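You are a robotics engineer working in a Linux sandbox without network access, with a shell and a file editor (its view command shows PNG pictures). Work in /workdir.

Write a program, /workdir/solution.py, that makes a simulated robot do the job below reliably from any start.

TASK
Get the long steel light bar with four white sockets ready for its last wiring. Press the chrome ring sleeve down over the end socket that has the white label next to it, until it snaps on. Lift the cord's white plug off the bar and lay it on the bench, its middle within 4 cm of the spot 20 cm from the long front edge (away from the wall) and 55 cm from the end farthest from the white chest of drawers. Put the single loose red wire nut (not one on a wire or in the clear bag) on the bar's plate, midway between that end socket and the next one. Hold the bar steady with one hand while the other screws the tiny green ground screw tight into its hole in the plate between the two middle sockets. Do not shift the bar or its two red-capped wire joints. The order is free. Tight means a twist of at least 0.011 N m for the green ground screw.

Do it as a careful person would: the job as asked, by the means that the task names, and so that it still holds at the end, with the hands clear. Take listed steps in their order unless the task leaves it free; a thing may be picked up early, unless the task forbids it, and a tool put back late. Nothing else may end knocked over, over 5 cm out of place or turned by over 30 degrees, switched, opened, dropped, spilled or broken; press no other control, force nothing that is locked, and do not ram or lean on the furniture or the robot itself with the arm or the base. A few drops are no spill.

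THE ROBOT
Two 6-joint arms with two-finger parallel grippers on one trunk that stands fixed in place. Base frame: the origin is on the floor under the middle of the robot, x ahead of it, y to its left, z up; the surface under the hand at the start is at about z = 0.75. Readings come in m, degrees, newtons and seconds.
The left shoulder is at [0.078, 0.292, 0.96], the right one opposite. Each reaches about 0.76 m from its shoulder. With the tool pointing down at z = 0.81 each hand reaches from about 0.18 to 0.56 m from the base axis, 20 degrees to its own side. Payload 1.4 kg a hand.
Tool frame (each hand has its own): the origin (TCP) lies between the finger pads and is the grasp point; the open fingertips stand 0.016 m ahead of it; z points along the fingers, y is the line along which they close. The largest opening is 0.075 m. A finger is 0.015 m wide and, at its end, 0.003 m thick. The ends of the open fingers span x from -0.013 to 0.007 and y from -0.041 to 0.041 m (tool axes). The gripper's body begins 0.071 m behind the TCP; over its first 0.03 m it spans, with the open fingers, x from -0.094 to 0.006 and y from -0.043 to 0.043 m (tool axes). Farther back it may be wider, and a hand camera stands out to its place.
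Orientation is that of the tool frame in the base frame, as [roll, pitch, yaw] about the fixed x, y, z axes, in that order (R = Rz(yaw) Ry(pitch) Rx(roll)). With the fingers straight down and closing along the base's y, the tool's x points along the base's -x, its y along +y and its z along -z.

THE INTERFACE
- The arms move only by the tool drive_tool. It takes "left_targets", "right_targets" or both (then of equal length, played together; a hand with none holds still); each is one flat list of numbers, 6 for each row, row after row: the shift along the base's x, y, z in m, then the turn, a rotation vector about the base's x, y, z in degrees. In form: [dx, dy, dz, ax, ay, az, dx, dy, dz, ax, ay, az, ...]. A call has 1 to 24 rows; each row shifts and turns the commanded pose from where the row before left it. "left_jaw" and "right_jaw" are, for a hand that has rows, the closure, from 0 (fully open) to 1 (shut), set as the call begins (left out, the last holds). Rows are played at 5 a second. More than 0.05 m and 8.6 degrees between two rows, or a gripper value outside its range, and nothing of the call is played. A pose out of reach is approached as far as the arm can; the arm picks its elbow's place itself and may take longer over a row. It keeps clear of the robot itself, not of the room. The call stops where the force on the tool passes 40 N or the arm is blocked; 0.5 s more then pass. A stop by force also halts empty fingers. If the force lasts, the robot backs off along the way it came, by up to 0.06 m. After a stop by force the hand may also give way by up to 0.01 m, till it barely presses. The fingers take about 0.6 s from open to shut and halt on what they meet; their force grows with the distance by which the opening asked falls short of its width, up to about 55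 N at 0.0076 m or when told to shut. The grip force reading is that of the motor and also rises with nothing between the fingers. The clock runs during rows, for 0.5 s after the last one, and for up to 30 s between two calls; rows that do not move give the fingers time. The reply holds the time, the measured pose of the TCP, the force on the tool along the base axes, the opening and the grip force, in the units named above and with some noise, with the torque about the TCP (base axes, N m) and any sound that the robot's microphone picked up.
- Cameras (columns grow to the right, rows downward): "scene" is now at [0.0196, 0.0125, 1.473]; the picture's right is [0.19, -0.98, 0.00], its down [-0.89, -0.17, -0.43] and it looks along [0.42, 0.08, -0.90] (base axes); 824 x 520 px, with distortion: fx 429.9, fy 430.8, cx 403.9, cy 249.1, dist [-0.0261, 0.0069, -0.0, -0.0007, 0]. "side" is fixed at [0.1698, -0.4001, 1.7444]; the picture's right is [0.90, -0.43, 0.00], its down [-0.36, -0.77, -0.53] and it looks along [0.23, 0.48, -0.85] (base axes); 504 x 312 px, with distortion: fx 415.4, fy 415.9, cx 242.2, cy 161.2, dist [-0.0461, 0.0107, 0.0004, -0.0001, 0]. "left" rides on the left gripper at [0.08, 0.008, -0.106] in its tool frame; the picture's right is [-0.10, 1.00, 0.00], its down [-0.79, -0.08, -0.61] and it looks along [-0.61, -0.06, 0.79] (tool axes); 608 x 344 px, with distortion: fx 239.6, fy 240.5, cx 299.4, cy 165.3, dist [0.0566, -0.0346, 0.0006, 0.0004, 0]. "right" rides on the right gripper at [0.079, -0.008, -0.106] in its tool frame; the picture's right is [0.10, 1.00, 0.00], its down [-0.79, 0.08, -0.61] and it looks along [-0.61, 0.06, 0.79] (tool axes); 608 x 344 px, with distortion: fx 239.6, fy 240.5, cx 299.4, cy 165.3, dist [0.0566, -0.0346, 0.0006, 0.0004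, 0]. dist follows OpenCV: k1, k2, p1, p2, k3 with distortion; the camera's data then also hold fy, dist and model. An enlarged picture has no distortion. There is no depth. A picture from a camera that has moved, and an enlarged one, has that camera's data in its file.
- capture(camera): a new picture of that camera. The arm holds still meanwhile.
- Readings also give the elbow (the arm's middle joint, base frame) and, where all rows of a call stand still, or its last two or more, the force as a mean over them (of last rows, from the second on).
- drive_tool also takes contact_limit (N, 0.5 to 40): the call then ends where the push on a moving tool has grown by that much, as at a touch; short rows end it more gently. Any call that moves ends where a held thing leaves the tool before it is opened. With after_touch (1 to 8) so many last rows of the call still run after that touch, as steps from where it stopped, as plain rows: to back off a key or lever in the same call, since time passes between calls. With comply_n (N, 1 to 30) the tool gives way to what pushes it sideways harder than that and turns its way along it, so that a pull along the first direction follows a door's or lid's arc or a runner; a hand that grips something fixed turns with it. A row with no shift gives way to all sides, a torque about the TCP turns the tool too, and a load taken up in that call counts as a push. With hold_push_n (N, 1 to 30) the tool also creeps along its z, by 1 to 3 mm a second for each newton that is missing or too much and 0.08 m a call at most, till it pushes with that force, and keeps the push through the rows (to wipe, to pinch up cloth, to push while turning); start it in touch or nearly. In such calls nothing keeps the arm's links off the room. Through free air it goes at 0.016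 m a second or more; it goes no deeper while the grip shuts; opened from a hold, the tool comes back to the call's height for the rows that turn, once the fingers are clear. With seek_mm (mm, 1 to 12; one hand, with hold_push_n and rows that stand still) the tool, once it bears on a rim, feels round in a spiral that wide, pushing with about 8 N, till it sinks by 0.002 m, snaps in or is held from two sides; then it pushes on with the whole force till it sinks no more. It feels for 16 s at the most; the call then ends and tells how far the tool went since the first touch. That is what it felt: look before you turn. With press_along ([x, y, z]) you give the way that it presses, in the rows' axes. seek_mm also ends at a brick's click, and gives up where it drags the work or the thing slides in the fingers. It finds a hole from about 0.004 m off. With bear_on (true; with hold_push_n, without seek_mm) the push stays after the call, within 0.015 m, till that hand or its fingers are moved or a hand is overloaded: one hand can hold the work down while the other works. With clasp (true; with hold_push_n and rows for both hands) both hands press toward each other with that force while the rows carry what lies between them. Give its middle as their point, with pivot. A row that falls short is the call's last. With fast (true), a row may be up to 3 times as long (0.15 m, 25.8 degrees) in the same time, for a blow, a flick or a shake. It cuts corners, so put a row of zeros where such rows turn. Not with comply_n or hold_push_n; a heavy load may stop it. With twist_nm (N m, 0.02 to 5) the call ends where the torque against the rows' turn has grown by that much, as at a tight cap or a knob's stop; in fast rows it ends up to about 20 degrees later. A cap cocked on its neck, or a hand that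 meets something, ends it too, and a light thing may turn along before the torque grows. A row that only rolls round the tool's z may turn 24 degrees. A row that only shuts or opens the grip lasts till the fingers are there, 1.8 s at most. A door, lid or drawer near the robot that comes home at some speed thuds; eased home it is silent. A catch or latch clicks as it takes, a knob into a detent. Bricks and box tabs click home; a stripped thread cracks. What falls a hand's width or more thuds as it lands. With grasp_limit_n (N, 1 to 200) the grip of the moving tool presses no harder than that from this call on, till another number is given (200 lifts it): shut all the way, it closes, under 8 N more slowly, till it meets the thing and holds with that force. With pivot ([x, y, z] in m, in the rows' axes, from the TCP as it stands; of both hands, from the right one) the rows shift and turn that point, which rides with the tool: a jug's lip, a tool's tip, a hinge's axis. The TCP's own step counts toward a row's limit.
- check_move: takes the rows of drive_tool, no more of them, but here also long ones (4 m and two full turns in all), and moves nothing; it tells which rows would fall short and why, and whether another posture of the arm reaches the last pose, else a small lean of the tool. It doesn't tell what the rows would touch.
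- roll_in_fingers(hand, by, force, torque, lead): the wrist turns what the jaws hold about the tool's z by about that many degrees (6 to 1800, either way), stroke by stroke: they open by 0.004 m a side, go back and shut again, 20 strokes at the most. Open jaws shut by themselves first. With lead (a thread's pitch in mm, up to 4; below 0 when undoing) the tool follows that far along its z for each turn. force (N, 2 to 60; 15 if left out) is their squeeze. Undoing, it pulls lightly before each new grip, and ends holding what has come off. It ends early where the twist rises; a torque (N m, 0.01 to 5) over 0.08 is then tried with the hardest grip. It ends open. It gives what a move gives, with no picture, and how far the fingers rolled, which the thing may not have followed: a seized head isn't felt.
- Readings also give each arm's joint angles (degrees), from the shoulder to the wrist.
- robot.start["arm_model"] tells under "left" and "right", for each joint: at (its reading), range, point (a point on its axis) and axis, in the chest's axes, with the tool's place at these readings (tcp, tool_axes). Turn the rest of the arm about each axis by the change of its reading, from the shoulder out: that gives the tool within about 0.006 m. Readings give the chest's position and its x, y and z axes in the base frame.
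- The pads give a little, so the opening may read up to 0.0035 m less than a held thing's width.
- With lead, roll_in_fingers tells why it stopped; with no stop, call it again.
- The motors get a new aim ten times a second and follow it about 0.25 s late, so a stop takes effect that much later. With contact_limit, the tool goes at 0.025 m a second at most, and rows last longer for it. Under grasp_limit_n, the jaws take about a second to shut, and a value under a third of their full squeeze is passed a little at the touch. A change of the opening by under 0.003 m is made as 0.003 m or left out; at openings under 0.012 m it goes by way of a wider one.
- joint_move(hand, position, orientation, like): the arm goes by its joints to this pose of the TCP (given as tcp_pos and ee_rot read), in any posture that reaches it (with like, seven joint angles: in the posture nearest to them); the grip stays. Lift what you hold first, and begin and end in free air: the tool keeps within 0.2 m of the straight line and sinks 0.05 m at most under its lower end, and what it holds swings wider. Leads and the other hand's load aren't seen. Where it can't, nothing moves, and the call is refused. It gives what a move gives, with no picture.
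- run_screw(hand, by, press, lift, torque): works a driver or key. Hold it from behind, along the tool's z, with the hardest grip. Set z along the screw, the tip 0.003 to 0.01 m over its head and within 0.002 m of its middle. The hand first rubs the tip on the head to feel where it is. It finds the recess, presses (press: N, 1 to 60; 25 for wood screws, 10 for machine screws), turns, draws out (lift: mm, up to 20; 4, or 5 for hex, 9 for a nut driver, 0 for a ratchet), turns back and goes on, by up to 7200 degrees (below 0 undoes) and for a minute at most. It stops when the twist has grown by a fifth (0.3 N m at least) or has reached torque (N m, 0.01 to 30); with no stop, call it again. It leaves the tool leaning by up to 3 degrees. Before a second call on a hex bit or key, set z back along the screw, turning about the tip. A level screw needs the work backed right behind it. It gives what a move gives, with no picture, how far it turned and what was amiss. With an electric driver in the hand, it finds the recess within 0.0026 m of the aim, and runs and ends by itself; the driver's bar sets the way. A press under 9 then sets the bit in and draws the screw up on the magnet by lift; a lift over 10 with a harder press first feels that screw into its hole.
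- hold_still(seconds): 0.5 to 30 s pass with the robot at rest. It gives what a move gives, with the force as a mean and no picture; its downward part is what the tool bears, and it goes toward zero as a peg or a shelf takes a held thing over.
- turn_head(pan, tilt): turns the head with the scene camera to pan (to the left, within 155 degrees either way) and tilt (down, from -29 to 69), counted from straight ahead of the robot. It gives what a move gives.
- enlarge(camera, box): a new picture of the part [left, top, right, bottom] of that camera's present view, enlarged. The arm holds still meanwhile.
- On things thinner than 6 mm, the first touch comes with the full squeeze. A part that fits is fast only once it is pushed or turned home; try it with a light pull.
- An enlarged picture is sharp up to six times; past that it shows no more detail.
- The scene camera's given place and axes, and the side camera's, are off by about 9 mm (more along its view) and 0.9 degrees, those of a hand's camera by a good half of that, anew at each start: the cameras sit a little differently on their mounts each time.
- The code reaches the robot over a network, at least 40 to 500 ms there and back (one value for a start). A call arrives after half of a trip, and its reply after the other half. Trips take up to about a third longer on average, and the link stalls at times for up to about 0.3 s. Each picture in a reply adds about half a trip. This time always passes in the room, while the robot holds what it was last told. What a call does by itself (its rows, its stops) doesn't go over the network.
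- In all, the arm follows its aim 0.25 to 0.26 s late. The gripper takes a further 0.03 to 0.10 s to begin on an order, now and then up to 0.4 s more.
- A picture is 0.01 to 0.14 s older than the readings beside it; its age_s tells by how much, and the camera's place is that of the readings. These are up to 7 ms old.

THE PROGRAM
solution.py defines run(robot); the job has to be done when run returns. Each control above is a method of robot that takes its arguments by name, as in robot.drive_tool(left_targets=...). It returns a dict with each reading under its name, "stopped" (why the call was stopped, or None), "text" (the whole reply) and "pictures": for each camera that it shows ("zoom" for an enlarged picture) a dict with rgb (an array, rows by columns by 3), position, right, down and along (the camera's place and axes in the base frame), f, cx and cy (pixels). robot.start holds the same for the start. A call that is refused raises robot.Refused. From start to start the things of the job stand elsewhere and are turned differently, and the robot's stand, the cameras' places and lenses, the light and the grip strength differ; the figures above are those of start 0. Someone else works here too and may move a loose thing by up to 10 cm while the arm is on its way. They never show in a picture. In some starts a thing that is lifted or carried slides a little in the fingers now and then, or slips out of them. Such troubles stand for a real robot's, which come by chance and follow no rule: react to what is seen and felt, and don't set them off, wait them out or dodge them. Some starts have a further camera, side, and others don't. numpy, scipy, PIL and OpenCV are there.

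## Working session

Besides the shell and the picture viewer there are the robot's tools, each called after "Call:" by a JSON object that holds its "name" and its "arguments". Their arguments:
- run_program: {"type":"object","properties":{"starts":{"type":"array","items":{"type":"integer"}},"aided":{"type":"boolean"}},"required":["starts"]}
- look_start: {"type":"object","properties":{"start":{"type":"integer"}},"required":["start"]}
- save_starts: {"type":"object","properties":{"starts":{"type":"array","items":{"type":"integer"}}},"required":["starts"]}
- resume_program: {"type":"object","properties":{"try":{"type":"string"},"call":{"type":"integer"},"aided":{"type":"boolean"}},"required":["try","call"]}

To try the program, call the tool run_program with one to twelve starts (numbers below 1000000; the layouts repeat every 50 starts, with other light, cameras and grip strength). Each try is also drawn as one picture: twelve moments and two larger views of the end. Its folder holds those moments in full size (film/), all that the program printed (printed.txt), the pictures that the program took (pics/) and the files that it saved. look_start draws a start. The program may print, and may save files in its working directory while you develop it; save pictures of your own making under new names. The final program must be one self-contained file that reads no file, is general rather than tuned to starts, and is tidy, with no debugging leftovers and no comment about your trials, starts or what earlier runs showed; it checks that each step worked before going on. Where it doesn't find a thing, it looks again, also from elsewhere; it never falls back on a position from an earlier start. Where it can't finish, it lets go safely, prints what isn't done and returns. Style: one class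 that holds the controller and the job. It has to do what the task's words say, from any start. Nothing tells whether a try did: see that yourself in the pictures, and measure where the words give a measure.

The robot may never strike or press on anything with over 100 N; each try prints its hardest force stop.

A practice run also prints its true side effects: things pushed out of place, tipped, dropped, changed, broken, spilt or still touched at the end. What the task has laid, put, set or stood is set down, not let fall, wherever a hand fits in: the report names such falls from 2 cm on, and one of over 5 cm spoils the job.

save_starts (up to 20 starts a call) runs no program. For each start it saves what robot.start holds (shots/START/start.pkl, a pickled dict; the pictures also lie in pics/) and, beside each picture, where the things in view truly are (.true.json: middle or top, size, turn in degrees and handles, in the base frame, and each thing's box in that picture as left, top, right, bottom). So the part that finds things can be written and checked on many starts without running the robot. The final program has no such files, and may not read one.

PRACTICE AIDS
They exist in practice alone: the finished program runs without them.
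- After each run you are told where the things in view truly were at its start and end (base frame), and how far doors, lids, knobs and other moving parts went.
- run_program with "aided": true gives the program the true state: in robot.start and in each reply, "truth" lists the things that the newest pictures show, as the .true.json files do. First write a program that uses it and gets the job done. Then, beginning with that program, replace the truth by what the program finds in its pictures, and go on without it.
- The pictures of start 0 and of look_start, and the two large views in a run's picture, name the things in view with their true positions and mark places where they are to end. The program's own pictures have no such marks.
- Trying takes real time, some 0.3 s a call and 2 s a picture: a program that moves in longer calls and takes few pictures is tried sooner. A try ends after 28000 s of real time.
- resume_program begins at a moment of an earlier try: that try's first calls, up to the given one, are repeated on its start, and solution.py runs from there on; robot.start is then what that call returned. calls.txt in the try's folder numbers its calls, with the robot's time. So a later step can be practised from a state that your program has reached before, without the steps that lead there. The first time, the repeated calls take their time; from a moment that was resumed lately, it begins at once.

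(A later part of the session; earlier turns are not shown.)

```bash
cd /workdir; sed -n 1,520p job.py
```

```text
"""Gets the light bar ready for its last wiring: ground screw, chrome sleeve, plug and wire nut."""
from contextlib import suppress
from itertools import product
from types import SimpleNamespace as Record

import cv2
import numpy as np
from scipy.spatial.transform import Rotation

MM = 0.001
UP = np.array([0.0, 0.0, 1.0])
STILL = np.zeros(6)

# The bench, and the plug's spot on it. The chest of drawers stands at its right end.
BENCH = 0.75
CLEAR = BENCH + 0.115
SPOT_FROM_FRONT = 0.20
SPOT_FROM_LEFT_END = 0.55

# The bar, in its own frame: x along it toward the label, z up from the bench.
SOCKETS = np.array([-217.5, -72.5, 72.5, 217.5]) * MM
SOCKET_TOP = 40.5 * MM
PLATE = 1.5 * MM
GROUND_HOLE = np.array([-24 * MM, -12.7 * MM, PLATE])
LABEL = np.array([179 * MM, -27.65 * MM, PLATE])
FLANGE = np.array([185 * MM, -52.2 * MM, PLATE])
NUT_SPOT = np.array([SOCKETS[2:].mean(), -3 * MM, PLATE])
SLEEVE_SEAT = np.array([SOCKETS[3], 0, 21 * MM])
PAST_THE_LEADS = -27 * MM
STROKE = (120, 58)  # The hand's yaws on the bar between which the fingers clear the socket and the leads.

# The small parts.
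SCREW_HEIGHT = 6 * MM
SCREW_GRIP = 4.6 * MM  # How far below its top the fingertips take it: past its washer, short of its tip.
SLEEVE_RADIUS = 25 * MM
SLEEVE_HEIGHT = 22 * MM
NUT_RADIUS = 7 * MM
NUT_HEIGHT = 24 * MM
PLUG_MIDDLE = 8.5 * MM

# The gripper, in the tool's frame.
TIP = 16 * MM
PAD_FRONT = 5.5 * MM
SCREW_LEAN = 25
PINCH = np.array([5.4, 0, 16.85]) * MM  # At that lean: on the screw's axis and level with the pads' low corners.
OPEN = 75 * MM
PAD_CORNERS = np.array([[PAD_FRONT, side * OPEN / 2, TIP] for side in (-1, 1)])
JOINTS = [0, 1, 3, 4, 5, 6]
JOINT_STIFFNESS = np.array([80, 80, 80, 40, 10, 10])


class Failed(Exception):
    """A step can't be finished."""


class Slipped(Failed):
    """A thing isn't in the fingers where it should be."""


# ---------------------------------------------------------------- geometry

def rigid(place=(0, 0, 0), turn=np.eye(3)):
    pose = np.eye(4)
    pose[:3, :3], pose[:3, 3] = turn, place
    return pose


def spin(vector):
    return Rotation.from_rotvec(vector).as_matrix()


def about_z(degrees):
    return spin(np.radians(degrees) * UP)


def rotvec(turn):
    return Rotation.from_matrix(turn).as_rotvec()


def put(pose, points):
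    return np.asarray(points, float) @ pose[:3, :3].T + pose[:3, 3]


def heading(vector):
    return np.degrees(np.arctan2(vector[1], vector[0]))


def level(degrees):
    return about_z(degrees)[:, 0]


def wrap(degrees, period=360):
    return (degrees + period / 2) % period - period / 2


def size(vector):
    return float(np.linalg.norm(vector))


def motion(twist, pivot):
    """The rigid motion that turns about the pivot by twist[3:] and shifts by twist[:3]."""
    turn = spin(twist[3:])
    return rigid(pivot - turn @ pivot + twist[:3], turn)


def tool_at(tip, yaw, lean=0.0, toward=None):
    """The tool's pose with its fingertips at tip, its camera looking to yaw and its fingers leaning."""
    axis = np.cross(level(yaw if toward is None else toward), UP)
    turn = spin(np.radians(lean) * axis) @ about_z(yaw) @ np.diag([-1.0, 1.0, -1.0])
    return rigid(np.asarray(tip) - TIP * turn[:, 2], turn)


def tip_of(pose):
    return put(pose, TIP * UP)


def yaw_of(pose):
    return heading(-pose[:3, 0])


def forward(arm, angles):
    """The tool's pose at these joint angles, and how it shifts and turns with each of them."""
    pose, points, axes = np.eye(4), [], []
    for point, axis, angle in zip(arm.points, arm.axes, angles - arm.zero):
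        points.append(put(pose, point))
        axes.append(pose[:3, :3] @ axis)
        pose = pose @ motion(np.r_[0, 0, 0, angle * axis], point)
    pose = pose @ arm.home
    return pose, np.vstack([np.cross(axes, pose[:3, 3] - points).T, np.transpose(axes)])


def difference(goal, pose):
    return np.r_[goal[:3, 3] - pose[:3, 3], rotvec(goal[:3, :3] @ pose[:3, :3].T)]


def inverse(arm, goal, angles):
    """The joint angles that come nearest to the goal, and by how much they miss it."""
    scale = np.array([1, 1, 1, 0.3, 0.3, 0.3])
    for _ in range(40):
        pose, jacobian = forward(arm, angles)
        miss, jacobian = scale * difference(goal, pose), scale[:, None] * jacobian
        if size(miss) < 1e-6:
            break
        step = np.linalg.solve(jacobian.T @ jacobian + 1e-6 * np.eye(6), jacobian.T @ miss)
        angles = np.clip(angles + step * min(1, 0.3 / np.abs(step).max()), *arm.limits.T)
    return angles, size(miss)


# ---------------------------------------------------------------- pictures

def make_view(picture):
    """A picture without distortion, with its camera's pose (x right, y down, z ahead)."""
    rgb, f, cx, cy = picture["rgb"], picture["f"], picture["cx"], picture["cy"]
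    if "dist" in picture:
        lens = np.array([[f, 0, cx], [0, picture.get("fy", f), cy], [0, 0, 1]])
        ideal = np.array([[f, 0, cx], [0, f, cy], [0, 0, 1]])
        maps = cv2.initUndistortRectifyMap(lens, picture["dist"], None, ideal, rgb.shape[1::-1], cv2.CV_32FC1)
        rgb = cv2.remap(rgb, *maps, cv2.INTER_CUBIC, borderMode=cv2.BORDER_REPLICATE)
    axes = Rotation.from_matrix(np.transpose([picture[k] for k in ("right", "down", "along")])).as_matrix()
    return Record(rgb=rgb, f=f, centre=np.array([cx, cy]), pose=rigid(picture["position"], axes),
                  hidden=np.zeros(rgb.shape[:2], bool))


def project(view, points):
    local = (np.asarray(points) - view.pose[:3, 3]) @ view.pose[:3, :3]
    return view.centre + view.f * local[..., :2] / np.maximum(local[..., 2:], 1e-3)


def rays(view, pixels):
    flat = (np.asarray(pixels, float) - view.centre) / view.f
    return np.concatenate([flat, np.ones_like(flat[..., :1])], -1) @ view.pose[:3, :3].T


def on_level(view, pixels, z):
    ray = rays(view, pixels)
    return view.pose[:3, 3] + ray * (z - view.pose[2, 3]) / np.minimum(ray[..., 2:], -1e-3)


def sample(image, pixels, method=cv2.INTER_LINEAR):
    pixels = pixels.astype(np.float32)
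    return np.concatenate([cv2.remap(image, part, None, method)
                           for part in np.array_split(pixels, len(pixels) // 30000 + 1)])


def visible(view, pixels):
    inside = np.all((pixels > 2) & (pixels < np.array(view.hidden.shape[::-1]) - 3), -1)
    column, row = np.where(inside[..., None], pixels, 0).round().astype(int).T
    return inside & ~view.hidden[row, column].T


def gradients(view):
    """The slope of the picture's brightness, or of its tint (if it has one) where that is steeper."""
    def slope_of(image):
        return np.dstack([cv2.Sobel(image, cv2.CV_32F, 1, 0), cv2.Sobel(image, cv2.CV_32F, 0, 1)]) / 8

    slope = slope_of(cv2.GaussianBlur(np.sqrt(view.rgb.astype(np.float32).mean(2) + 4), (0, 0), 0.8))
    if hasattr(view, "tint"):
        tint = slope_of(view.tint)
        slope = np.where(np.linalg.norm(tint, axis=2, keepdims=True) > np.linalg.norm(slope, axis=2, keepdims=True),
                         tint, slope)
    slope[view.hidden] = 0
    return slope


def doubled(vectors, floor=0.0):
    """Directions with their angle doubled, so that opposite ones agree; short ones fade out."""
    x, y = vectors[..., 0], vectors[..., 1]
    return np.stack([x * x - y * y, 2 * x * y], -1) / (x * x + y * y + floor ** 2 + 1e-12)[..., None]


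# An outline is an array with a row for each edge point: its place, its tangent and its weight.

def circle(centre, radius, count, weight=1.0):
    angle = np.linspace(0, 2 * np.pi, count, endpoint=False) + 0.1
    out = np.c_[np.cos(angle), np.sin(angle), 0 * angle]
    return np.c_[centre + radius * out, np.cross(UP, out), np.full(count, weight)]


def polyline(corners, spacing, weight=1.0):
    rows = []
    for a, b in zip(np.array(corners[:-1], float), np.array(corners[1:], float)):
        count = max(1, round(size(b - a) / spacing))
        rows += [np.r_[a + (b - a) * (k + 0.5) / count, (b - a) / size(b - a), weight] for k in range(count)]
    return np.array(rows)


def placed(outline, pose):
    return np.c_[put(pose, outline[:, :3]), outline[:, 3:6] @ pose[:3, :3].T, outline[:, 6]]


def facing(outline, centre, eye):
    """Which points of a circle lie on the side that is turned to the eye."""
    return ((outline[:, :2] - centre[:2]) * (eye[:2] - outline[:, :2])).sum(1) > 0


def wall_lines(foot, radius, heights, eye, weight):
    """The two outermost lines of an upright cylinder, as seen from the eye."""
    half = np.degrees(np.arccos(min(1, radius / size((eye - foot)[:2]))))
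    return [polyline([foot + radius * level(heading(eye - foot) + side * half) + z * UP for z in heights], 5 * MM, weight)
            for side in (-1, 1)]


def bar_outline(pose, view):
    """The edges of the bar that the camera can see."""
    eye, parts = put(np.linalg.inv(pose), view.pose[:3, 3]), []
    for x in SOCKETS:
        top = np.array([x, 0, SOCKET_TOP])
        far, near = circle(top, 17 * MM, 28, 1.5), circle(top, 16.45 * MM, 28)
        parts += [far[~facing(far, top, eye)], near[facing(near, top, eye)], circle(top, 14.75 * MM, 28, 1.5)]
        parts += wall_lines(top * [1, 1, 0], 17.05 * MM, (8 * MM, 38 * MM), eye, 1.5)
    parts += [circle(GROUND_HOLE, 1.95 * MM, 10), circle([-2.3 * MM, 1.7 * MM, PLATE], 1.45 * MM, 8, 0.7)]
    label = [LABEL + [x * 25.4 * MM, y * 14.25 * MM, 0] for x, y in ((-1, -1), (1, -1), (1, 1), (-1, 1), (-1, -1))]
    parts.append(polyline(label, 5 * MM, 1.5))
    for side in (-1, 1):
        foot = 0 if side * eye[1] > 52 * MM else PLATE
        for y, z, weight in ((52.2 * MM, 8.3 * MM, 0.9), (52 * MM, foot, 0.4)):
            parts.append(polyline([(x * MM, side * y, z) for x in (-241, 241)], 8 * MM, weight))
        parts.append(polyline([(side * 241 * MM, y * MM, PLATE) for y in (-45, 45)], 6.5 * MM))
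        for x in (166, 169.7):
            parts.append(polyline([(side * x * MM, y * MM, PLATE) for y in (-8.5, 3.5)], 3 * MM))
    outline = np.vstack(parts)
    for x in SOCKETS:
        sight, socket = eye - outline[:, :3], [x, 0] - outline[:, :2]
        nearest = np.clip((socket * sight[:, :2]).sum(1) / (sight[:, :2] ** 2).sum(1),
                          0, np.maximum((SOCKET_TOP - outline[:, 2]) / sight[:, 2], 0))
        clear = np.linalg.norm(socket - nearest[:, None] * sight[:, :2], axis=1) > 16.5 * MM
        outline = outline[clear | (outline[:, 2] > SOCKET_TOP - MM)]
    return placed(outline, pose)


def screw_outline(pose, view):
    """The edges of the screw's hexagon head and washer; the pose is that of the middle of its top."""
    eye = put(np.linalg.inv(pose), view.pose[:3, 3])
    corners = [4.355 * MM * level(angle) for angle in range(30, 400, 60)]
    foot = polyline([corner - 2.46 * MM * UP for corner in corners], 0.6 * MM, 0.5)
    washer = np.vstack([circle(-depth * MM * UP, 4.45 * MM, 40, 0.7) for depth in (2.46, 3.18)])
    turned_to_eye = (np.cross(foot[:, 3:6], UP) * (eye - foot[:, :3])).sum(1) > 0.2 * size(eye)
    return placed(np.vstack([polyline(corners, 0.6 * MM), foot[turned_to_eye],
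                             washer[facing(washer, np.zeros(3), eye)]]), pose)


def sleeve_outline(pose, view):
    """The edges of the sleeve; the pose is that of the middle of its lower end."""
    eye, foot = put(np.linalg.inv(pose), view.pose[:3, 3]), np.zeros(3)
    outside, lip = circle(foot, SLEEVE_RADIUS, 60), circle(1.5 * MM * UP, SLEEVE_RADIUS - 2.2 * MM, 60, 0.5)
    rim = [circle(SLEEVE_HEIGHT * UP, SLEEVE_RADIUS - wall, 70, weight) for wall, weight in ((0.8 * MM, 1), (0, 0.7))]
    return placed(np.vstack([*rim, outside[facing(outside, foot, eye)], lip[~facing(lip, foot, eye)]]), pose)


def plug_outline(pose, view):
    """The edges of the plug as it lies flat; the pose is that of its middle, with x toward the prongs."""
    eye, lines = put(np.linalg.inv(pose), view.pose[:3, 3]) / MM, []
    for back, front, half, top in ((-7.8, 7, 10.3, 6.3), (7, 9, 11.4, 7.2), (-24, -8.5, 7.8, 4.8)):
        lines.append([(back, half, top), (front, half, top), (front, -half, top), (back, -half, top)])
    lines.append([(-24, -7.8, 4.8), (-24, 7.8, 4.8)])
    lines += [[(x, -8.5, 5.6), (x, 8.5, 5.6)] for x in (-18.5, -15.2, -11.9)]
    prongs = [[(13, y, z), (24.5, y, z)] for y in (-6.35, 6.35) for z in (-3.2, 3.2) if z > 0 or abs(eye[1]) > 25]
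    return placed(np.vstack([polyline(np.array(line) * MM, 1.5 * MM, 1 + (line in prongs))
                             for line in lines + prongs]), pose)


def nut_hull(pose, view):
    """The pixels round the wire nut; the pose is that of its middle, with z toward its closed end."""
    rims = [circle(z * NUT_HEIGHT / 2 * UP, radius, 16)[:, :3] for z, radius in ((-1, NUT_RADIUS), (1, 4.6 * MM))]
    return cv2.convexHull(project(view, put(pose, np.vstack(rims))).astype(np.float32))[:, 0]


def seen_edges(view, outline):
    """Where the outline's points lie in the picture, their normals there and their pixels per metre."""
    pixels = project(view, outline[:, :3])
    along = project(view, outline[:, :3] + 1e-4 * outline[:, 3:6]) - pixels
    length = np.linalg.norm(along, axis=1) + 1e-9
    return pixels, along[:, ::-1] * [-1, 1] / length[:, None], length * 1e4


def moved_pixels(view, points, twists, pivot):
    """The points' pixels after each of these motions."""
    turns = (view.pose[:3, :3].T @ spin(twists[:, 3:])).astype(np.float32)
    origins = ((pivot + twists[:, :3] - view.pose[:3, 3]) @ view.pose[:3, :3]).astype(np.float32)
    local = (points - pivot).astype(np.float32) @ turns.transpose(0, 2, 1) + origins[:, None]
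    return view.centre.astype(np.float32) + np.float32(view.f) * local[..., :2] / np.maximum(local[..., 2:], 1e-3)


def search(view, slope, outline, pivot, spread, count, random):
    """Anneals a swarm of guesses, in units of the spread, toward the best match of edge directions."""
    pixels, normals, scale = seen_edges(view, outline)
    near = np.flatnonzero(np.all((pixels > -40) & (pixels < np.array(slope.shape[1::-1]) + 40), 1))
    guesses = random.normal(size=(count, spread.shape[1]))
    guesses[0] = 0
    if len(near) < 8:
        return guesses[0]
    wanted = doubled(normals) * (outline[:, 6] * np.sqrt(scale / np.median(scale[near])))[:, None]
    directions, jitter = doubled(slope, 0.15), 0.35 * (6000 / max(count, 6000)) ** 0.3
    for blur, keep, children in ((4, 400, 10), (3, 200, 12), (2.2, 120, 16), (1.6, 60, 24), (1.1, 30, 30),
                                 (0.8, 10, 60), (0.6, 1, 0)):
        used = random.permutation(near)[:max(120, 2000000 // len(guesses))]
        field = cv2.GaussianBlur(directions, (0, 0), blur)
        score = np.concatenate([
            np.einsum("npk,pk->n", sample(field, moved_pixels(view, outline[used, :3], part @ spread.T, pivot)),
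                      wanted[used].astype(np.float32))
            for part in np.array_split(guesses, len(guesses) // 4000 + 1)])
        best = guesses[np.argsort(0.004 * (guesses ** 2).sum(1) - score / max(score.max(), 1e-6))[:keep]]
        young = np.repeat(best, children, 0)
        apart = best[random.integers(keep, size=len(young))] - best[random.integers(keep, size=len(young))]
        young += (0.25 * apart * random.random((len(young), 1))
                  + jitter * random.normal(size=young.shape) * random.random((len(young), 1)))
        guesses, jitter = np.vstack([best, young]), jitter * 0.6
    return guesses[0]


def nearest_edges(view, slope, outline, reach):
    """The picture's edge next to each point of the outline, sought along its normal."""
    pixels, normals, _ = seen_edges(view, outline)
    steps = np.arange(-reach, reach + 0.01, 0.25)
    probes = sample(slope, pixels[:, None] + normals[:, None] * steps[:, None], cv2.INTER_CUBIC)
    across = np.abs((probes * normals[:, None]).sum(2))
    along = np.abs((probes * (normals[:, None, ::-1] * [1, -1])).sum(2))
    peak = (across > 2 * along) & (across > 0.05)
    peak[:, 1:-1] &= (across[:, 1:-1] >= across[:, :-2]) & (across[:, 1:-1] > across[:, 2:])
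    peak[:, [0, -1]] = False
    strength = peak * np.sqrt(across) * np.exp(-0.5 * (steps / (0.7 * reach)) ** 2)
    shown = visible(view, pixels)
    return pixels + normals * steps[strength.argmax(1), None], normals, shown & peak.any(1), shown


def fit(view, outline, pivot, spread, random, count=6000, slack=1.0):
    """Moves the outline onto the picture's edges. The spread's columns are the twists it may make.

    Gives the motion, its information matrix, the count of points that match and their share of those in view.
    """
    slope = gradients(view)
    guess = search(view, slope, outline, pivot, spread, count, random) if count else np.zeros(spread.shape[1])
    information, matched, shown = np.zeros((6, 6)), 0, np.zeros(1)
    for reach in (3, 2, 1.5, 1.5):
        edges, normals, found, shown = nearest_edges(
            view, slope, placed(outline, motion(spread @ guess, pivot)), reach * slack)
        if found.sum() < 6:
            break
        for _ in range(3):
            twists = spread @ guess + np.vstack([np.zeros(6), 1e-3 * np.eye(6)])
            gaps = ((moved_pixels(view, outline[found, :3], twists, pivot) - edges[found]) * normals[found]).sum(2)
            jacobian, gap = (gaps[1:] - gaps[0]).T / 1e-3, gaps[0]
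            weight = outline[found, 6] / (1 + (gap / (0.5 * slack)) ** 2) / (0.7 * slack) ** 2
            information = jacobian.T @ (jacobian * weight[:, None])
            guess = guess - np.linalg.solve(spread.T @ information @ spread + np.eye(len(guess)),
                                            spread.T @ jacobian.T @ (weight * gap) + guess)
        matched = int((np.abs(gap) < 0.7 * slack).sum())
    return Record(twist=spread @ guess, motion=motion(spread @ guess, pivot), information=information,
                  matched=matched, share=matched / max(1, shown.sum()))


def level_grid(middle, reach, step, z):
    """Points on a level plane; rows run along y and columns along x."""
    x, y = np.meshgrid(*(np.arange(m - r, m + r, step) for m, r in zip(middle, reach)))
    return np.dstack([x, y, np.full_like(x, z)])


def ring_response(view, grid, radii):
    """How well level circles of these radii round each grid point follow the picture's edges."""
    step = grid[0, 1, 0] - grid[0, 0, 0]
    pixels = project(view, grid)
    flat = Record(rgb=sample(view.rgb, pixels, cv2.INTER_CUBIC), hidden=~visible(view, pixels))
    directions = doubled(gradients(flat), 0.15)
    half = int(max(radii) / step) + 3
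    offsets = np.dstack(np.meshgrid(*[np.arange(-half, half + 1.0)] * 2))
    band = sum(np.exp(-0.5 * (np.linalg.norm(offsets, axis=2) - radius / step) ** 2) for radius in radii)
    kernel = (doubled(offsets) * (band / band.sum())[..., None]).astype(np.float32)
    return sum(cv2.filter2D(directions[..., k], -1, kernel[..., k]) for k in range(2))


def find_bar(view, random):
    """The bar's pose from four rings in a row; its label and holes tell which way round it lies."""
    step = 2 * MM
    grid = level_grid((0.5, 0), (0.4, 0.7), step, BENCH + SOCKET_TOP)
    rings = cv2.dilate(np.clip(ring_response(view, grid, [16 * MM]), 0, 0.5), np.ones((3, 3)))
    guesses = []
    for yaw in np.arange(0, 180, 1.0):
        total = sum(cv2.warpAffine(rings, np.c_[np.eye(2), -x / step * level(yaw)[:2]], rings.shape[::-1])
                    for x in SOCKETS)
        guesses.append((total.max(), yaw, grid[np.unravel_index(total.argmax(), total.shape)]))
    guesses.sort(key=lambda guess: -guess[0])
    best, tried = None, []
    for _, yaw, middle in guesses:
        if any(abs(wrap(yaw - other, 180)) < 6 and size(middle - place) < 0.03 for other, place in tried):
            continue
        tried.append((yaw, middle))
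        poses = [rigid(middle - SOCKET_TOP * UP, about_z(yaw + way)) for way in (0, 180)]
        result = best_fit(view, bar_outline, poses, np.diag([4, 4, 8, 15, 15, 15]) * MM, random, 2000, 1)
        if best is None or result.matched > best.matched:
            best = result
        if len(tried) == 3:
            break
    return best


def blobs(mask):
    """The connected parts of a mask, the largest first, each as an array of its pixels."""
    count, labels = cv2.connectedComponents(mask.astype(np.uint8))
    areas = np.bincount(labels.ravel())
    order = sorted(range(1, count), key=lambda k: -areas[k])[:40]
    return [np.argwhere(labels == k)[:, ::-1].astype(float) for k in order]


def tint(view, colour):
    """How far each pixel leans to red, yellow or green, beyond the picture's own cast."""
    r, g, b = np.moveaxis(cv2.GaussianBlur(view.rgb.astype(np.float32), (0, 0), 0.7 + view.f / 2000), 2, 0)
    more, less = {"red": (r, g), "yellow": (g, b), "green": (g, r)}[colour]
    lead = (more - less) / (more + less + 10)
    return (lead - np.median(lead)) * ~view.hidden


def flattened(view, image, grid):
    """The image as it falls on a level grid; zero where the camera doesn't see."""
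    pixels = project(view, grid)
    return sample(image, pixels) * visible(view, pixels)


def peaks(score, count, apart):
    """The indices of the highest points of a map that lie some way apart."""
    tops = np.argwhere(score >= cv2.dilate(score, np.ones((2 * apart + 1,) * 2)))
    return [tuple(top) for top in tops[np.argsort(-score[tuple(tops.T)])[:count]]]


def best_fit(view, outline_of, poses, spread, random, count, slack):
    """Fits a thing's outline from each of these poses and gives the fit that matches most."""
    best = None
    for pose in poses:
        result = fit(view, outline_of(pose, view), pose[:3, 3], spread, random, count, slack)
        if best is None or result.matched > best.matched:
            best, best.pose = result, result.motion @ pose
    return best


def find_sleeve(view, near, reach, random):
    """The sleeve's pose on the bench, or None."""
    grid = level_grid(near, (reach + 0.04,) * 2, 1.5 * MM, BENCH + SLEEVE_HEIGHT)
    rings = ring_response(view, grid, [SLEEVE_RADIUS - 0.4 * MM])
    poses = [rigid(grid[top] - SLEEVE_HEIGHT * UP) for top in peaks(rings, 3, 10)]
    best = best_fit(view, sleeve_outline, poses, np.diag([2, 2, 2, 10, 10, 0]) * MM, random, 2000, 1.5)
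    return best.pose if best.matched > 70 and best.share > 0.44 else None


def find_plug(view, near, reach, random):
    """The pose of the plug, found by its two brass prongs, or None."""
    yellow = tint(view, "yellow")
    grid = level_grid(near, (reach + 0.03,) * 2, MM, BENCH + PLUG_MIDDLE + 1.5 * MM)
    flat = flattened(view, np.clip(yellow, -0.02, 0.15), grid).astype(np.float32)
    offsets, yaws, scores = np.dstack(np.meshgrid(*[np.arange(-26.0, 27)] * 2)), np.arange(0, 360, 10), []
    for yaw in yaws:
        x, y = np.moveaxis(offsets @ about_z(yaw)[:2, :2], 2, 0)
        strips = [np.exp(-((y - at) / 1.5) ** 2) * (abs(x - 18) < 7) for at in (-6.35, 6.35, 0)]
        one, other, gap, body = (cv2.filter2D(flat, -1, strip / strip.sum())
                                 for strip in strips + [(abs(x + 2) < 8) & (abs(y) < 9)])
        scores.append(np.minimum(one, other) - 0.5 * gap - 0.5 * abs(body))
    scores = np.array(scores)
    poses = []
    for top in peaks(scores.max(0), 3, 8):
        yaw, middle = yaws[scores[(slice(None), *top)].argmax()], grid[top] - 1.5 * MM * UP
        poses += [rigid(middle, about_z(yaw)), rigid(middle + 35 * MM * level(yaw), about_z(yaw + 180))]
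    view.tint = 10 * yellow
    best = best_fit(view, plug_outline, poses, np.diag([3, 3, 1, 40, 40, 130]) * MM, random, 3000, 1.5)
    del view.tint
    return best.pose if scores.max() > 0.015 and best.matched > 45 and best.share > 0.4 else None


def find_cord(view, bar, along):
    """The point where the white cord passes this place along the bar, in front of the sockets, or None."""
    x, y = np.meshgrid(np.arange(-12, 13) * MM, np.arange(-55, -8, 0.5) * MM)
    bright, best = np.log(view.rgb.astype(np.float32).mean(2) + 4), (0.08, None)
    for slope in np.arange(-0.4, 0.41, 0.05):
        pixels = project(view, put(bar, np.dstack([along + x, y + slope * x, np.full_like(x, 4.5 * MM)])))
        across = np.median(sample(bright, pixels), axis=1)
        ridge = np.minimum(across[7:-15], across[15:-7]) - np.maximum(across[:-22], across[22:])
        ridge = np.convolve(ridge, np.ones(3) / 3, "same") * visible(view, pixels)[11:-11].all(1)
        if ridge.max() > best[0]:
            best = ridge.max(), put(bar, [along, y[11 + ridge.argmax(), 0], PLATE])
    return best[1]


def strongest_line(score, grid, headings):
```

```bash
cd /workdir; sed -n 520,1010p job.py
```

```text
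def strongest_line(score, grid, headings):
    """The level line along which a map's score adds up highest: its normal, its offset and that sum."""
    lines = []
    for normal in map(level, headings):
        offsets = (grid @ normal).ravel()
        sums = np.convolve(np.bincount(((offsets - offsets.min()) / (3 * MM)).astype(int), score.ravel()), [1, 2, 1], "same")
        lines.append((normal, offsets.min() + (sums.argmax() + 0.5) * 3 * MM, sums.max() / 4))
    return max(lines, key=lambda line: line[2])


def find_spot(views):
    """The plug's spot, from the white band along the bench's front and from its left end, or None."""
    def brighter(grid, *shifts):
        """By how much the views show each grid point brighter than all its neighbours at these shifts."""
        total = 0
        for view in views:
            grey = view.rgb.astype(np.float32).mean(2) + 4
            here, *beside = (flattened(view, grey, grid + shift) for shift in (0, *shifts))
            lead = np.log(np.maximum(here, 1) / np.maximum(np.max(beside, 0), 1))
            total = total + np.clip(lead - 0.1, 0, 0.4) * np.all(beside, 0)
        return total

    grid, ahead, left = level_grid((0.15, 0), (0.15, 1.2), 3 * MM, BENCH), level(0), level(90)
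    inward, front, band = strongest_line(brighter(grid, 16 * MM * ahead, -16 * MM * ahead), grid, np.arange(-8, 8, 0.2))
    grid = level_grid((front + 0.5, 0.75), (0.22, 0.25), 3 * MM, BENCH)
    leftward, end, step = strongest_line(brighter(grid - 4 * MM * left, 8 * MM * left), grid, [heading(inward) + 90])
    if band < 20 or step < 12:
        return None
    return (front - 6 * MM + SPOT_FROM_FRONT) * inward + (end - SPOT_FROM_LEFT_END) * leftward + BENCH * UP


def find_nuts(view, favour):
    """The red things of a wire nut's size and shape, the likeliest first; an upright fit gets this head start."""
    red, found = tint(view, "red"), []
    for patch in blobs(red > 0.2):
        left, top = np.maximum(patch.min(0).astype(int) - 20, 0)
        mask = np.zeros((np.ptp(patch, axis=0).astype(int) + 41)[::-1], np.uint8)
        cv2.fillConvexPoly(mask, cv2.convexHull((patch - [left, top]).astype(np.int32)), 1)
        aim = np.argwhere(mask).mean(0)[::-1] + [left, top]
        lying = [about_z(yaw) @ spin([0, np.radians(95), 0]) for yaw in range(0, 360, 15)]
        options = []
        for turn, z in [(np.eye(3), NUT_HEIGHT / 2)] + [(turn, NUT_RADIUS - MM) for turn in lying]:
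            pose = rigid(on_level(view, aim, BENCH + z), turn)
            moments = cv2.moments(nut_hull(pose, view))
            shift = aim - np.array([moments["m10"], moments["m01"]]) / max(moments["m00"], 1e-6)
            pose = rigid(on_level(view, aim + shift, BENCH + z), turn)
            model = cv2.fillConvexPoly(0 * mask, (16 * (nut_hull(pose, view) - [left, top])).astype(np.int32), 1, 8, 4)
            options.append(Record(pose=pose, upright=z > NUT_RADIUS, share=(model & mask).sum() / (model | mask).sum()))
        found.append(max(options, key=lambda option: option.share + favour * option.upright))
    return sorted((nut for nut in found if nut.share > 0.5), key=lambda nut: -nut.share)


def find_screw(view, near, reach, _):
    """The rough pose of the top of the green screw, from the greenest speck of its size, or None."""
    green, best = tint(view, "green"), (0, None)
    blue = view.rgb[..., 2] > 1.15 * view.rgb[..., 1]
    for patch in blobs((green > 0.08) & ~blue):
        place = on_level(view, patch.mean(0), BENCH + 4.5 * MM)
        across = np.sqrt(len(patch)) * size(place - view.pose[:3, 3]) / view.f
        strength = sample(green, patch[None]).max()
        if 3 * MM < across < 13 * MM and size((place - near)[:2]) < reach and strength > best[0]:
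            best = strength, rigid(place + 1.5 * MM * UP)
    return best[1]


def fit_screw(view, guess, random):
    """The top of the screw, leaning like the guess and about as far off, from a close picture, or None."""
    green = tint(view, "green")
    marks = np.argwhere((green > max(0.03, 0.3 * np.percentile(green, 99.5))) & ~view.hidden)[:, ::-1]
    if len(marks) < 30:
        return None
    view.tint = 30 * green
    ray = rays(view, np.median(marks, 0))
    ray /= size(ray)
    top = view.pose[:3, 3] + ray * size(guess[:3, 3] - view.pose[:3, 3]) + 0.5 * MM * guess[:3, 2]
    spread = np.diag([0.8 * MM, 0.8 * MM, 0.8 * MM, 0.015, 0.015, 0.2])
    spread[:3, :3] += 1.5 * MM * np.outer(ray, ray)
    poses = [rigid(top, guess[:3, :3] @ about_z(yaw)) for yaw in (0, 20, 40)]
    best = best_fit(view, screw_outline, poses, spread, random, 4000, 1.3)
    return best.pose[:3, 3] if best.share > 0.48 and best.matched > 22 else None


def pad_corner(view, guess, inward):
    """The pixel of a dark fingertip's inner corner in front of a plain, bright ground, or None."""
    grey = cv2.resize(view.rgb.astype(np.float32).mean(2), None, fx=3, fy=3, interpolation=cv2.INTER_CUBIC)
    column, row = np.meshgrid(np.arange(grey.shape[1]), np.arange(grey.shape[0]))
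    window = (np.abs(column - 3 * guess[0]) < 0.33 * view.f) & (np.abs(row - 3 * guess[1]) < 0.33 * view.f)
    dark, bright = np.percentile(grey[window], [1, 60])
    _, labels = cv2.connectedComponents(((grey < (dark + bright) / 2) & window).astype(np.uint8))
    foot = labels[row[window].max()]
    if bright < dark + 40 or not foot.any():
        return None
    finger = labels == np.bincount(foot[foot > 0]).argmax()
    corner = np.argmax(np.where(finger, 0.8 * inward * column - row, -np.inf))
    x, y = column.flat[corner], row.flat[corner]
    ground = (np.hypot(column - x, row - y) < 0.09 * view.f) & (row < y - 0.02 * view.f)
    if not ground.any() or grey[ground].min() < dark + 0.7 * (bright - dark):
        return None
    return (np.array([x, y]) + 0.5) / 3 - 0.5


def gripper_hulls(width):
    """Corner points of the two fingers and of the gripper's body."""
    finger = np.array([(6, 0, 16), (-8, 0, 16), (6, 4, 16), (-8, 4, 16), (-39, 0, -21), (-59, 0, -47),
                       (6, 9, -15), (6, 18, -32), (6, 24, -64), (6, 0, -64), (-59, 24, -64)]) * MM
    body = np.array([(x, y, z) for x in (-94, 6) for y in (-43, 43) for z in (-68, -80)]) * MM
    return [(finger + [0, width / 2, 0]) * [1, side, 1] for side in (-1, 1)] + [body]


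class Job:
    def __init__(self, robot):
        self.robot = robot
        self.now = dict(robot.start)
        self.random = np.random.default_rng(0)
        self.left, self.right = self.model_arm("left"), self.model_arm("right")
        self.bar = self.overview = self.head = self.gaze = self.spot = None
        self.other_nuts = []
        self.plate_error = 0.0
        self.name_things()

    def name_things(self):
        """The loose things, each with the hand that takes it, its finder and its last known pose."""
        self.plug = Record(name="plug", arm=self.left, find=find_plug, zoom=2, pose=None)
        self.screw = Record(name="ground screw", arm=self.left, find=find_screw, zoom=2.5, pose=None)
        self.sleeve = Record(name="sleeve", arm=self.right, find=find_sleeve, zoom=2, pose=None)
        self.nut = Record(name="wire nut", arm=self.right, find=self.find_nut, zoom=2, pose=None)

    # ------------------------------------------------------------ the arms

    def model_arm(self, name):
        """An arm's kinematics and camera mount. Its errors are six joint offsets and a shift."""
        model = self.now["arm_model"][name]
        chest = rigid(self.now["chest position"], np.transpose(self.now["chest axes"]))
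        axes = np.array(model["axis"])[JOINTS] @ chest[:3, :3].T
        home = chest @ rigid(model["tcp"], np.transpose(model["tool_axes"]))
        home[:3, :3] = Rotation.from_matrix(home[:3, :3]).as_matrix()
        whole = make_view(self.now["pictures"][name])
        lens = np.linalg.inv(home) @ whole.pose
        zero = np.radians(model["at"])[JOINTS]
        return Record(name=name, points=put(chest, model["point"])[JOINTS], zero=zero, home=home,
                      axes=axes / np.linalg.norm(axes, axis=1, keepdims=True),
                      limits=np.radians(model["range"])[JOINTS], lens=lens, mount=lens, reading=home,
                      errors=np.zeros(9), seen_at=zero, whole=whole, holds=0.0, calibrated=False,
                      doubt=np.diag(np.r_[np.radians([1.2, 0.8, 0.8, 0.8, 0.8, 3.5]), [0.012, 0.012, 0.008]] ** 2))

    def call(self, control, **arguments):
        reply = getattr(self.robot, control)(**arguments)
        self.now.update(reply)
        for arm in (self.left, self.right):
            if arm.name + "_tcp_pos" in reply:
                turn = Rotation.from_euler("xyz", reply[arm.name + "_ee_rot"], degrees=True).as_matrix()
                arm.reading = rigid(reply[arm.name + "_tcp_pos"], turn)
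        return reply

    def read(self, arm, what):
        return np.array(self.now[f"{arm.name}_{what}"])

    def angles(self, arm):
        """The joint angles as they truly stand."""
        return inverse(arm, arm.reading, np.radians(self.read(arm, "joint angles"))[JOINTS])[0] + arm.errors[:6]

    def pose(self, arm):
        """The tool's true pose."""
        return rigid(arm.errors[6:]) @ forward(arm, self.angles(arm))[0]

    def tip(self, arm):
        return tip_of(self.pose(arm))

    def solve(self, arm, goal):
        """The true joint angles for a true pose, and by how much they miss it."""
        goal = rigid(-arm.errors[6:]) @ goal
        bearing = heading(goal[:3, 3] - arm.points[0])
        roll, sense = np.clip(wrap(heading(-goal[:3, 0]) - bearing), -110, 110), arm.axes[0, 2]
        return inverse(arm, goal, np.radians([sense * bearing, 45, 90, 45, 90, -sense * roll]))

    def reachable(self, arm, goal):
        """Whether the pose is in reach with the elbow well bent; a straight arm reads its friction as a large force."""
        angles, miss = self.solve(arm, goal)
        read = angles - arm.errors[:6]
        room = np.degrees(np.minimum(read - arm.limits[:, 0], arm.limits[:, 1] - read))
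        return miss < 1e-4 and room.min() > 2 and np.degrees(read[2]) > 35

    def as_read(self, arm, goal):
        """What the readings say when the tool truly stands at the goal."""
        angles, _ = self.solve(arm, goal)
        return (forward(arm, angles - arm.errors[:6])[0] @ np.linalg.inv(forward(arm, angles)[0])
                @ rigid(-arm.errors[6:]) @ goal)

    def in_reach(self, arm, pose, height=0.0, least=0):
        """The pose raised by a height and leant about its fingertips, away from the shoulder, till it is in reach."""
        pose = rigid(height * UP) @ pose
        axis = np.cross(level(self.bearing(arm, tip_of(pose))), UP)
        for lean in np.radians(np.arange(least, 45)):
            goal = motion(np.r_[0, 0, 0, lean * axis], tip_of(pose)) @ pose
            if self.reachable(arm, goal):
                return goal
        raise Failed(f"the {arm.name} hand can't reach {np.round(tip_of(pose), 2)}")

    def least_lean(self, arm, places):
        """The least lean toward the camera's side with which all these fingertip places and yaws are in reach."""
        for lean in range(40):
            if all(self.reachable(arm, tool_at(tip, yaw, lean)) for tip, yaw in places):
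                return lean + 1
        raise Failed(f"the {arm.name} hand can't reach {np.round(places[0][0], 2)}")

    def bearing(self, arm, point):
        return heading(point - arm.points[0])

    def play(self, arm, rows, width=None, **options):
        """Plays rows of shifts and turns (m and radians), up to the first stop."""
        rows = np.reshape(rows, (-1, 6)) * [1, 1, 1, *[np.degrees(1)] * 3]
        if width is not None:
            options[arm.name + "_jaw"] = float(np.clip(1 - width / OPEN, 0, 1))
        for first in range(0, len(rows), 24):
            reply = self.call("drive_tool", **{arm.name + "_targets": rows[first:first + 24].ravel().tolist()}, **options)
            if reply["stopped"]:
                break
        if arm.holds and reply["stopped"]:
            self.call("hold_still", seconds=1)
        if self.read(arm, "width") < 0.55 * arm.holds:
            arm.holds = 0.0
            raise Slipped(f"the {arm.name} hand has lost its hold")
        return reply

    def move(self, arm, *goals, step=0.025, rest=1, **options):
        """Moves in straight lines through true poses."""
        rows, last = [], arm.reading
        for goal in goals:
            aim = self.as_read(arm, goal)
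            way = difference(aim, last)
            count = int(np.ceil(max(size(way[:3]) / step, size(way[3:]) / min(0.12, 6 * step), 1)))
            rows, last = rows + [way / count] * count, aim
        return self.play(arm, rows + [STILL] * rest, **options)

    def settle(self, arm, goal, aside=1.0 * MM, height=1.0 * MM, tries=14):
        """Creeps up on a pose against the joints' friction; tells whether the fingertips got there."""
        for left in range(tries, -1, -1):
            miss, turn = tip_of(goal) - self.tip(arm), difference(goal, self.pose(arm))[3:]
            turn = turn * (size(turn) > np.radians(1.5))
            if size(miss[:2]) < aside and abs(miss[2]) < height and not turn.any():
                return True
            count = int(np.clip(size(miss) / (2 * MM), 3, 10))
            if left and self.play(arm, [0.6 * np.r_[miss, turn] / count] * count + [STILL])["stopped"]:
                raise Failed(f"the {arm.name} hand is held up")
        return False

    def swing(self, arm, goal, **options):
        """Goes through free air by the joints, so that every pose on the way is in reach."""
        start, end = self.angles(arm), self.solve(arm, goal)[0]
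        count = int(np.abs(end - start).max() / np.radians(4)) + 1
        poses = [forward(arm, start + (end - start) * k / count - arm.errors[:6])[0] for k in range(count + 1)]
        rows = []
        for before, after in zip(poses, poses[1:]):
            way = difference(after, before)
            parts = int(max(size(way[:3]) / 0.04, size(way[3:]) / 0.14)) + 1
            rows += [way / parts] * parts
        return self.play(arm, rows + [STILL], **options)

    def overhead(self, arm, pose):
        """A pose near this one that clears all on the bench and keeps the wrist away from the lamp at its back."""
        tip = tip_of(pose)
        if self.bar is not None:
            tip = tip - max(0, self.on_bar(tip)[1] + 0.01) * level(self.bearing(arm, tip))
        least = np.clip(150 * (size((tip - arm.points[0])[:2]) - 0.36), 0, 22)
        return self.in_reach(arm, tool_at(tip, yaw_of(pose)), max(0, CLEAR - tip[2]), least)

    def rise(self, arm, by):
        """Steers the fingertips straight up, out of touch."""
        start = self.tip(arm)
        for _ in range(16):
            way = self.tip(arm) - start
            if way[2] > by:
                return
            self.play(arm, [np.r_[np.clip(-0.5 * way[:2], -2 * MM, 2 * MM), 4 * MM, 0, 0, 0] / 4] * 4 + [STILL])
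        raise Failed(f"the {arm.name} hand doesn't come free")

    def withdraw(self, arm, height=0.062):
        """Takes the fingertips up to about this height over the bench, drawing the wrist back on the way."""
        if self.tip(arm)[2] < BENCH + min(0.035, height - 0.012):
            self.rise(arm, 5 * MM)
        start = self.pose(arm)
        rise = BENCH + height - tip_of(start)[2]
        for _ in range(3):
            if self.tip(arm)[2] < BENCH + height - 0.008:
                self.move(arm, self.in_reach(arm, start, rise, 120 * rise), step=0.008)

    def travel(self, arm, goal, width=None):
        """Takes an empty hand up, across and down to the goal."""
        if size((tip_of(goal) - self.tip(arm))[:2]) > 0.02 or abs(wrap(yaw_of(goal) - yaw_of(self.pose(arm)))) > 15:
            self.withdraw(arm)
            if self.tip(arm)[2] < CLEAR - 0.015:
                self.swing(arm, self.overhead(arm, self.pose(arm)))
            if tip_of(goal)[2] < CLEAR - 0.015:
                self.swing(arm, self.overhead(arm, goal), width=width)
        self.swing(arm, goal, width=width)

    def park(self, arm, aside=0.44):
        """Takes a hand up and to its own side, out of the head's view of the work."""
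        tip = np.array([0.3, aside * np.sign(arm.points[0, 1]), BENCH + 0.2])
        if size(tip - self.tip(arm)) > 0.04:
            self.travel(arm, self.in_reach(arm, tool_at(tip, self.bearing(arm, tip))))

    def nudge(self, arm, height):
        """Shifts the hand's aim slowly up or down; the joints' friction swallows the first few millimetres."""
        count = int(np.clip(abs(height) / (0.7 * MM), 4, 10))
        self.play(arm, [np.r_[height / count * UP, 0, 0, 0]] * count + [STILL] * 2)

    def lower(self, arm, point, target, pace, tolerance):
        """Steers a point that rides with the tool slowly down to the target or to a touch; gives its miss then."""
        miss = put(self.pose(arm), point) - target
        slack, mark, sank = 12 * MM, miss[2], True
        for _ in range(50):
            if miss[2] < pace / 2 or slack < 0 or self.read(arm, "ft_force")[2] > 6:
                break
            free = miss[2] > 2.5 * MM
            steer = np.clip(-0.5 * miss[:2], -2 * MM, 2 * MM) * (free or sank)
            down = np.clip(0.35 * miss[2], pace, 3 * MM) * (not free or size(miss[:2]) < tolerance + 0.15 * miss[2])
            if self.play(arm, [np.r_[steer, -down, 0, 0, 0] / 4] * 4 + [STILL])["stopped"]:
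                break
            before, miss = miss, put(self.pose(arm), point) - target
            sank, slack = miss[2] < before[2] - 0.2 * MM, slack - down
            if miss[2] < mark - 0.7 * MM:
                slack, mark = 7 * MM + pace, miss[2]
        return miss

    def touch_down(self, arm):
        """Lowers the hand till it rests on something; gives its pose at the touch."""
        poses = [self.pose(arm)]
        for _ in range(10):
            self.nudge(arm, -5 * MM)
            poses.append(self.pose(arm))
            if len(poses) > 2 and tip_of(poses[-3])[2] - tip_of(poses[-1])[2] < 1.3 * MM:
                self.nudge(arm, 5 * MM)
                return poses[-3]
        raise Failed(f"the {arm.name} hand finds nothing to rest on")

    def grip(self, arm, force, narrowest, widest):
        """Shuts the fingers on something of about the expected width."""
        self.play(arm, [STILL] * 7, 0, grasp_limit_n=force)
        width = float(self.read(arm, "width"))
        if not narrowest < width < widest:
            raise Slipped(f"the {arm.name} hand's grip has missed")
        arm.holds = width

    def release(self, arm, width):
        arm.holds = 0.0
        self.play(arm, [STILL] * 4, min(width, OPEN))

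    def let_go(self, arm):
        """Sets down whatever the hand holds, opens it a little and draws it back."""
        with suppress(Failed):
            if arm.holds and self.tip(arm)[2] > BENCH + 0.015:
                depth = self.tip(arm)[2] - BENCH - 3 * MM
                self.move(arm, rigid(-depth * UP) @ self.pose(arm), step=0.004, contact_limit=5)
        self.release(arm, float(self.read(arm, "width")) + (0.014 if arm.holds else 0.004))
        with suppress(Failed):
            self.withdraw(arm)

    # ------------------------------------------------------------ the cameras

    def look(self, arm, at=None, zoom=1.0):
        """A picture from a hand, enlarged round a point if one is given."""
        if at is None:
            view = make_view(self.call("capture", camera=arm.name)["pictures"][arm.name])
        else:
            whole = arm.whole
            whole.pose = self.pose(arm) @ arm.mount
            view = self.enlarged(arm.name, whole, at, zoom)
        view.pose = self.pose(arm) @ arm.mount
        hidden = np.zeros(view.hidden.shape, np.uint8)
        for hull in gripper_hulls(float(self.read(arm, "width"))):
            corners = cv2.convexHull(project(view, put(self.pose(arm), hull)).astype(np.int32))
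            cv2.fillConvexPoly(hidden, corners, 1)
        view.hidden = cv2.dilate(hidden, np.ones((5, 5))) > 0
        return view

    def enlarged(self, camera, whole, at, zoom):
        frame = np.array(whole.rgb.shape[1::-1])
        corner = np.clip(project(whole, at) - frame / zoom / 2, 0, frame - frame / zoom)
        box = np.r_[corner, corner + frame / zoom].round().astype(int).tolist()
        return make_view(self.call("enlarge", camera=camera, box=box)["pictures"]["zoom"])

    def plain_ground_poses(self, arm):
        """Some unlike poses over the bar from which the fingertips show against bright bench, the best first."""
        grey = self.overview.rgb.astype(np.float32).mean(2)
        patch = np.array([(x, y) for x in range(-20, 21, 2) for y in range(-20, 21, 2)])
        eye, options, chosen = Record(**vars(arm.whole)), [], []
        for x, lean, swivel in product(np.arange(-0.2, 0.26, 0.025), (15, 22, 29, 36), (1, 0.5, 0)):
            tip = put(self.bar, [x, 0, 0.11])
            bearing = self.bearing(arm, tip)
            pose = tool_at(tip - 0.02 * level(bearing), swivel * bearing, lean, bearing)
            eye.pose = pose @ arm.mount
            ground = on_level(eye, project(eye, put(pose, PAD_CORNERS))[:, None] + patch, BENCH)
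            shade = sample(grey, project(self.overview, ground))
            merit = shade.min() / (shade.mean() + 20) - 0.002 * abs(bearing) - 0.003 * lean
            options.append(Record(pose=pose, merit=merit, ground=ground.mean(1), beyond=rigid(0.015 * level(bearing))))
        for option in sorted(options, key=lambda option: -option.merit):
            unlike = all(size(option.ground - other.ground) > 0.025 for other in chosen)
            if len(chosen) < 8 and unlike and self.reachable(arm, option.beyond @ option.pose):
                chosen.append(option)
        return [option.pose for option in chosen]

    def calibrate(self, arm):
        """Finds where the camera truly sits from the open fingers' corners, and then where the hand is."""
        sights = [None, None]
        for pose in self.plain_ground_poses(arm):
            self.travel(arm, pose, OPEN)
            view = self.look(arm, put(self.pose(arm), PAD_CORNERS.mean(0)), 2.6)
            view.pose = arm.lens
            for k, guess in enumerate(project(view, PAD_CORNERS)):
                pixel = pad_corner(view, guess, 1 - 2 * k)
                if pixel is not None:
                    sights[k] = rays(view, pixel) / size(rays(view, pixel))
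            if any(sight is None for sight in sights):
                continue
            normal = np.cross(*sights) / size(np.cross(*sights))
            turn = spin(np.cross(normal, normal * [1, 0, 1]))
            across = [np.eye(3) - np.outer(turn @ sight, turn @ sight) for sight in sights]
            place = np.linalg.solve(sum(across), sum(a @ corner for a, corner in zip(across, PAD_CORNERS)))
            if abs(normal[1]) < 0.04 and size(place - arm.lens[:3, 3]) < 0.035:
                arm.mount = rigid(place, turn @ arm.lens[:3, :3])
                arm.calibrated = self.locate(arm).located
                if arm.calibrated:
                    return
        raise Failed(f"the {arm.name} hand's camera can't be calibrated")

    def locate(self, arm, view=None):
        """Learns the arm's errors from how the bar lies in the hand's picture; gives the picture."""
        view = view or self.look(arm)
        angles, pose = self.angles(arm), self.pose(arm)
        travel = np.abs(angles - arm.errors[:6] - arm.seen_at)
        drift = np.r_[np.radians(0.1) + 0.012 * travel, np.full(3, 0.3 * MM + 0.002 * travel[:4].max())]
        doubt = arm.doubt + np.diag(drift ** 2)
        jacobian = np.c_[forward(arm, angles)[1], np.eye(6, 3)]
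        spread = np.linalg.cholesky(jacobian @ doubt @ jacobian.T)
        outline = bar_outline(self.bar, view)
        for wider, count in ((1, 40000 if size(spread[:3]) > 0.012 else 6000), (2, 60000)):
            result = fit(view, outline, pose[:3, 3], wider * spread, self.random, count)
            if result.matched >= 50 and result.share > 0.42:
                break
        else:
            view.located = False
            return view
        truly = np.linalg.inv(result.motion) @ pose
        gain = doubt @ jacobian.T @ np.linalg.inv(jacobian @ doubt @ jacobian.T)
        for _ in range(3):
            arm.errors = arm.errors + gain @ difference(truly, self.pose(arm))
        arm.doubt = np.linalg.inv(np.linalg.inv(doubt) + 0.2 * jacobian.T @ result.information @ jacobian)
        arm.seen_at = self.angles(arm) - arm.errors[:6]
        view.pose, view.located = self.pose(arm) @ arm.mount, True
        return view

    def head_view(self, at, zoom):
        """A picture from the head as it looks at the work, enlarged round a point and set right by the bar."""
        view = self.enlarged("scene", self.head, at, zoom)
        view.pose = self.head.pose
        for wider in (1, 4) if self.bar is not None else ():
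            spread = wider * np.diag([3, 3, 0, 0, 0, 8]) * MM
            best = best_fit(view, bar_outline, [self.bar], spread, self.random, 4000 * wider, 1)
            if best.matched > 100 and best.share > 0.5:
                view.pose = np.linalg.inv(best.motion) @ view.pose
                break
        return view

    def turn_head(self, pan, tilt):
        self.call("turn_head", pan=pan, tilt=tilt)
        return make_view(self.call("capture", camera="scene")["pictures"]["scene"])

    # ------------------------------------------------------------ finding things

    def find_the_bar(self):
        """Finds the bar, which from then on is the frame for the head's camera and both hands."""
        for pan, tilt, aside in ((0, 62, 0.44), (0, 52, 0.5), (20, 58, 0.5), (-20, 58, 0.5)):
            for arm in (self.left, self.right):
                self.park(arm, aside)
            self.gaze, self.head = dict(pan=pan, tilt=tilt), self.turn_head(pan, tilt)
            rough = find_bar(self.head, self.random).pose
            self.overview = self.head_view(rough[:3, 3], 2.2)
            poses = [rough @ rigid(turn=about_z(way)) for way in (0, 180)]
            best = best_fit(self.overview, bar_outline, poses, np.diag([2, 2, 5, 15, 15, 8]) * MM, self.random, 6000, 1)
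            if best.matched > 300 and best.share > 0.55:
                self.bar = rigid([*best.pose[:2, 3], BENCH], about_z(heading(best.pose[:3, 0])))
                self.head.pose = self.overview.pose = self.bar @ np.linalg.inv(best.pose) @ self.overview.pose
                return True
        raise Failed("the light bar isn't to be seen")

    def find_the_spot(self):
        """Measures the plug's spot from the bench's edges, which show to either side of the robot."""
        views, spread = [self.head], np.diag([12, 12, 8, 15, 15, 15]) * MM
        for aside in (0.44, 0.25):
            for arm, pan in ((self.left, 50), (self.right, -50)):
```

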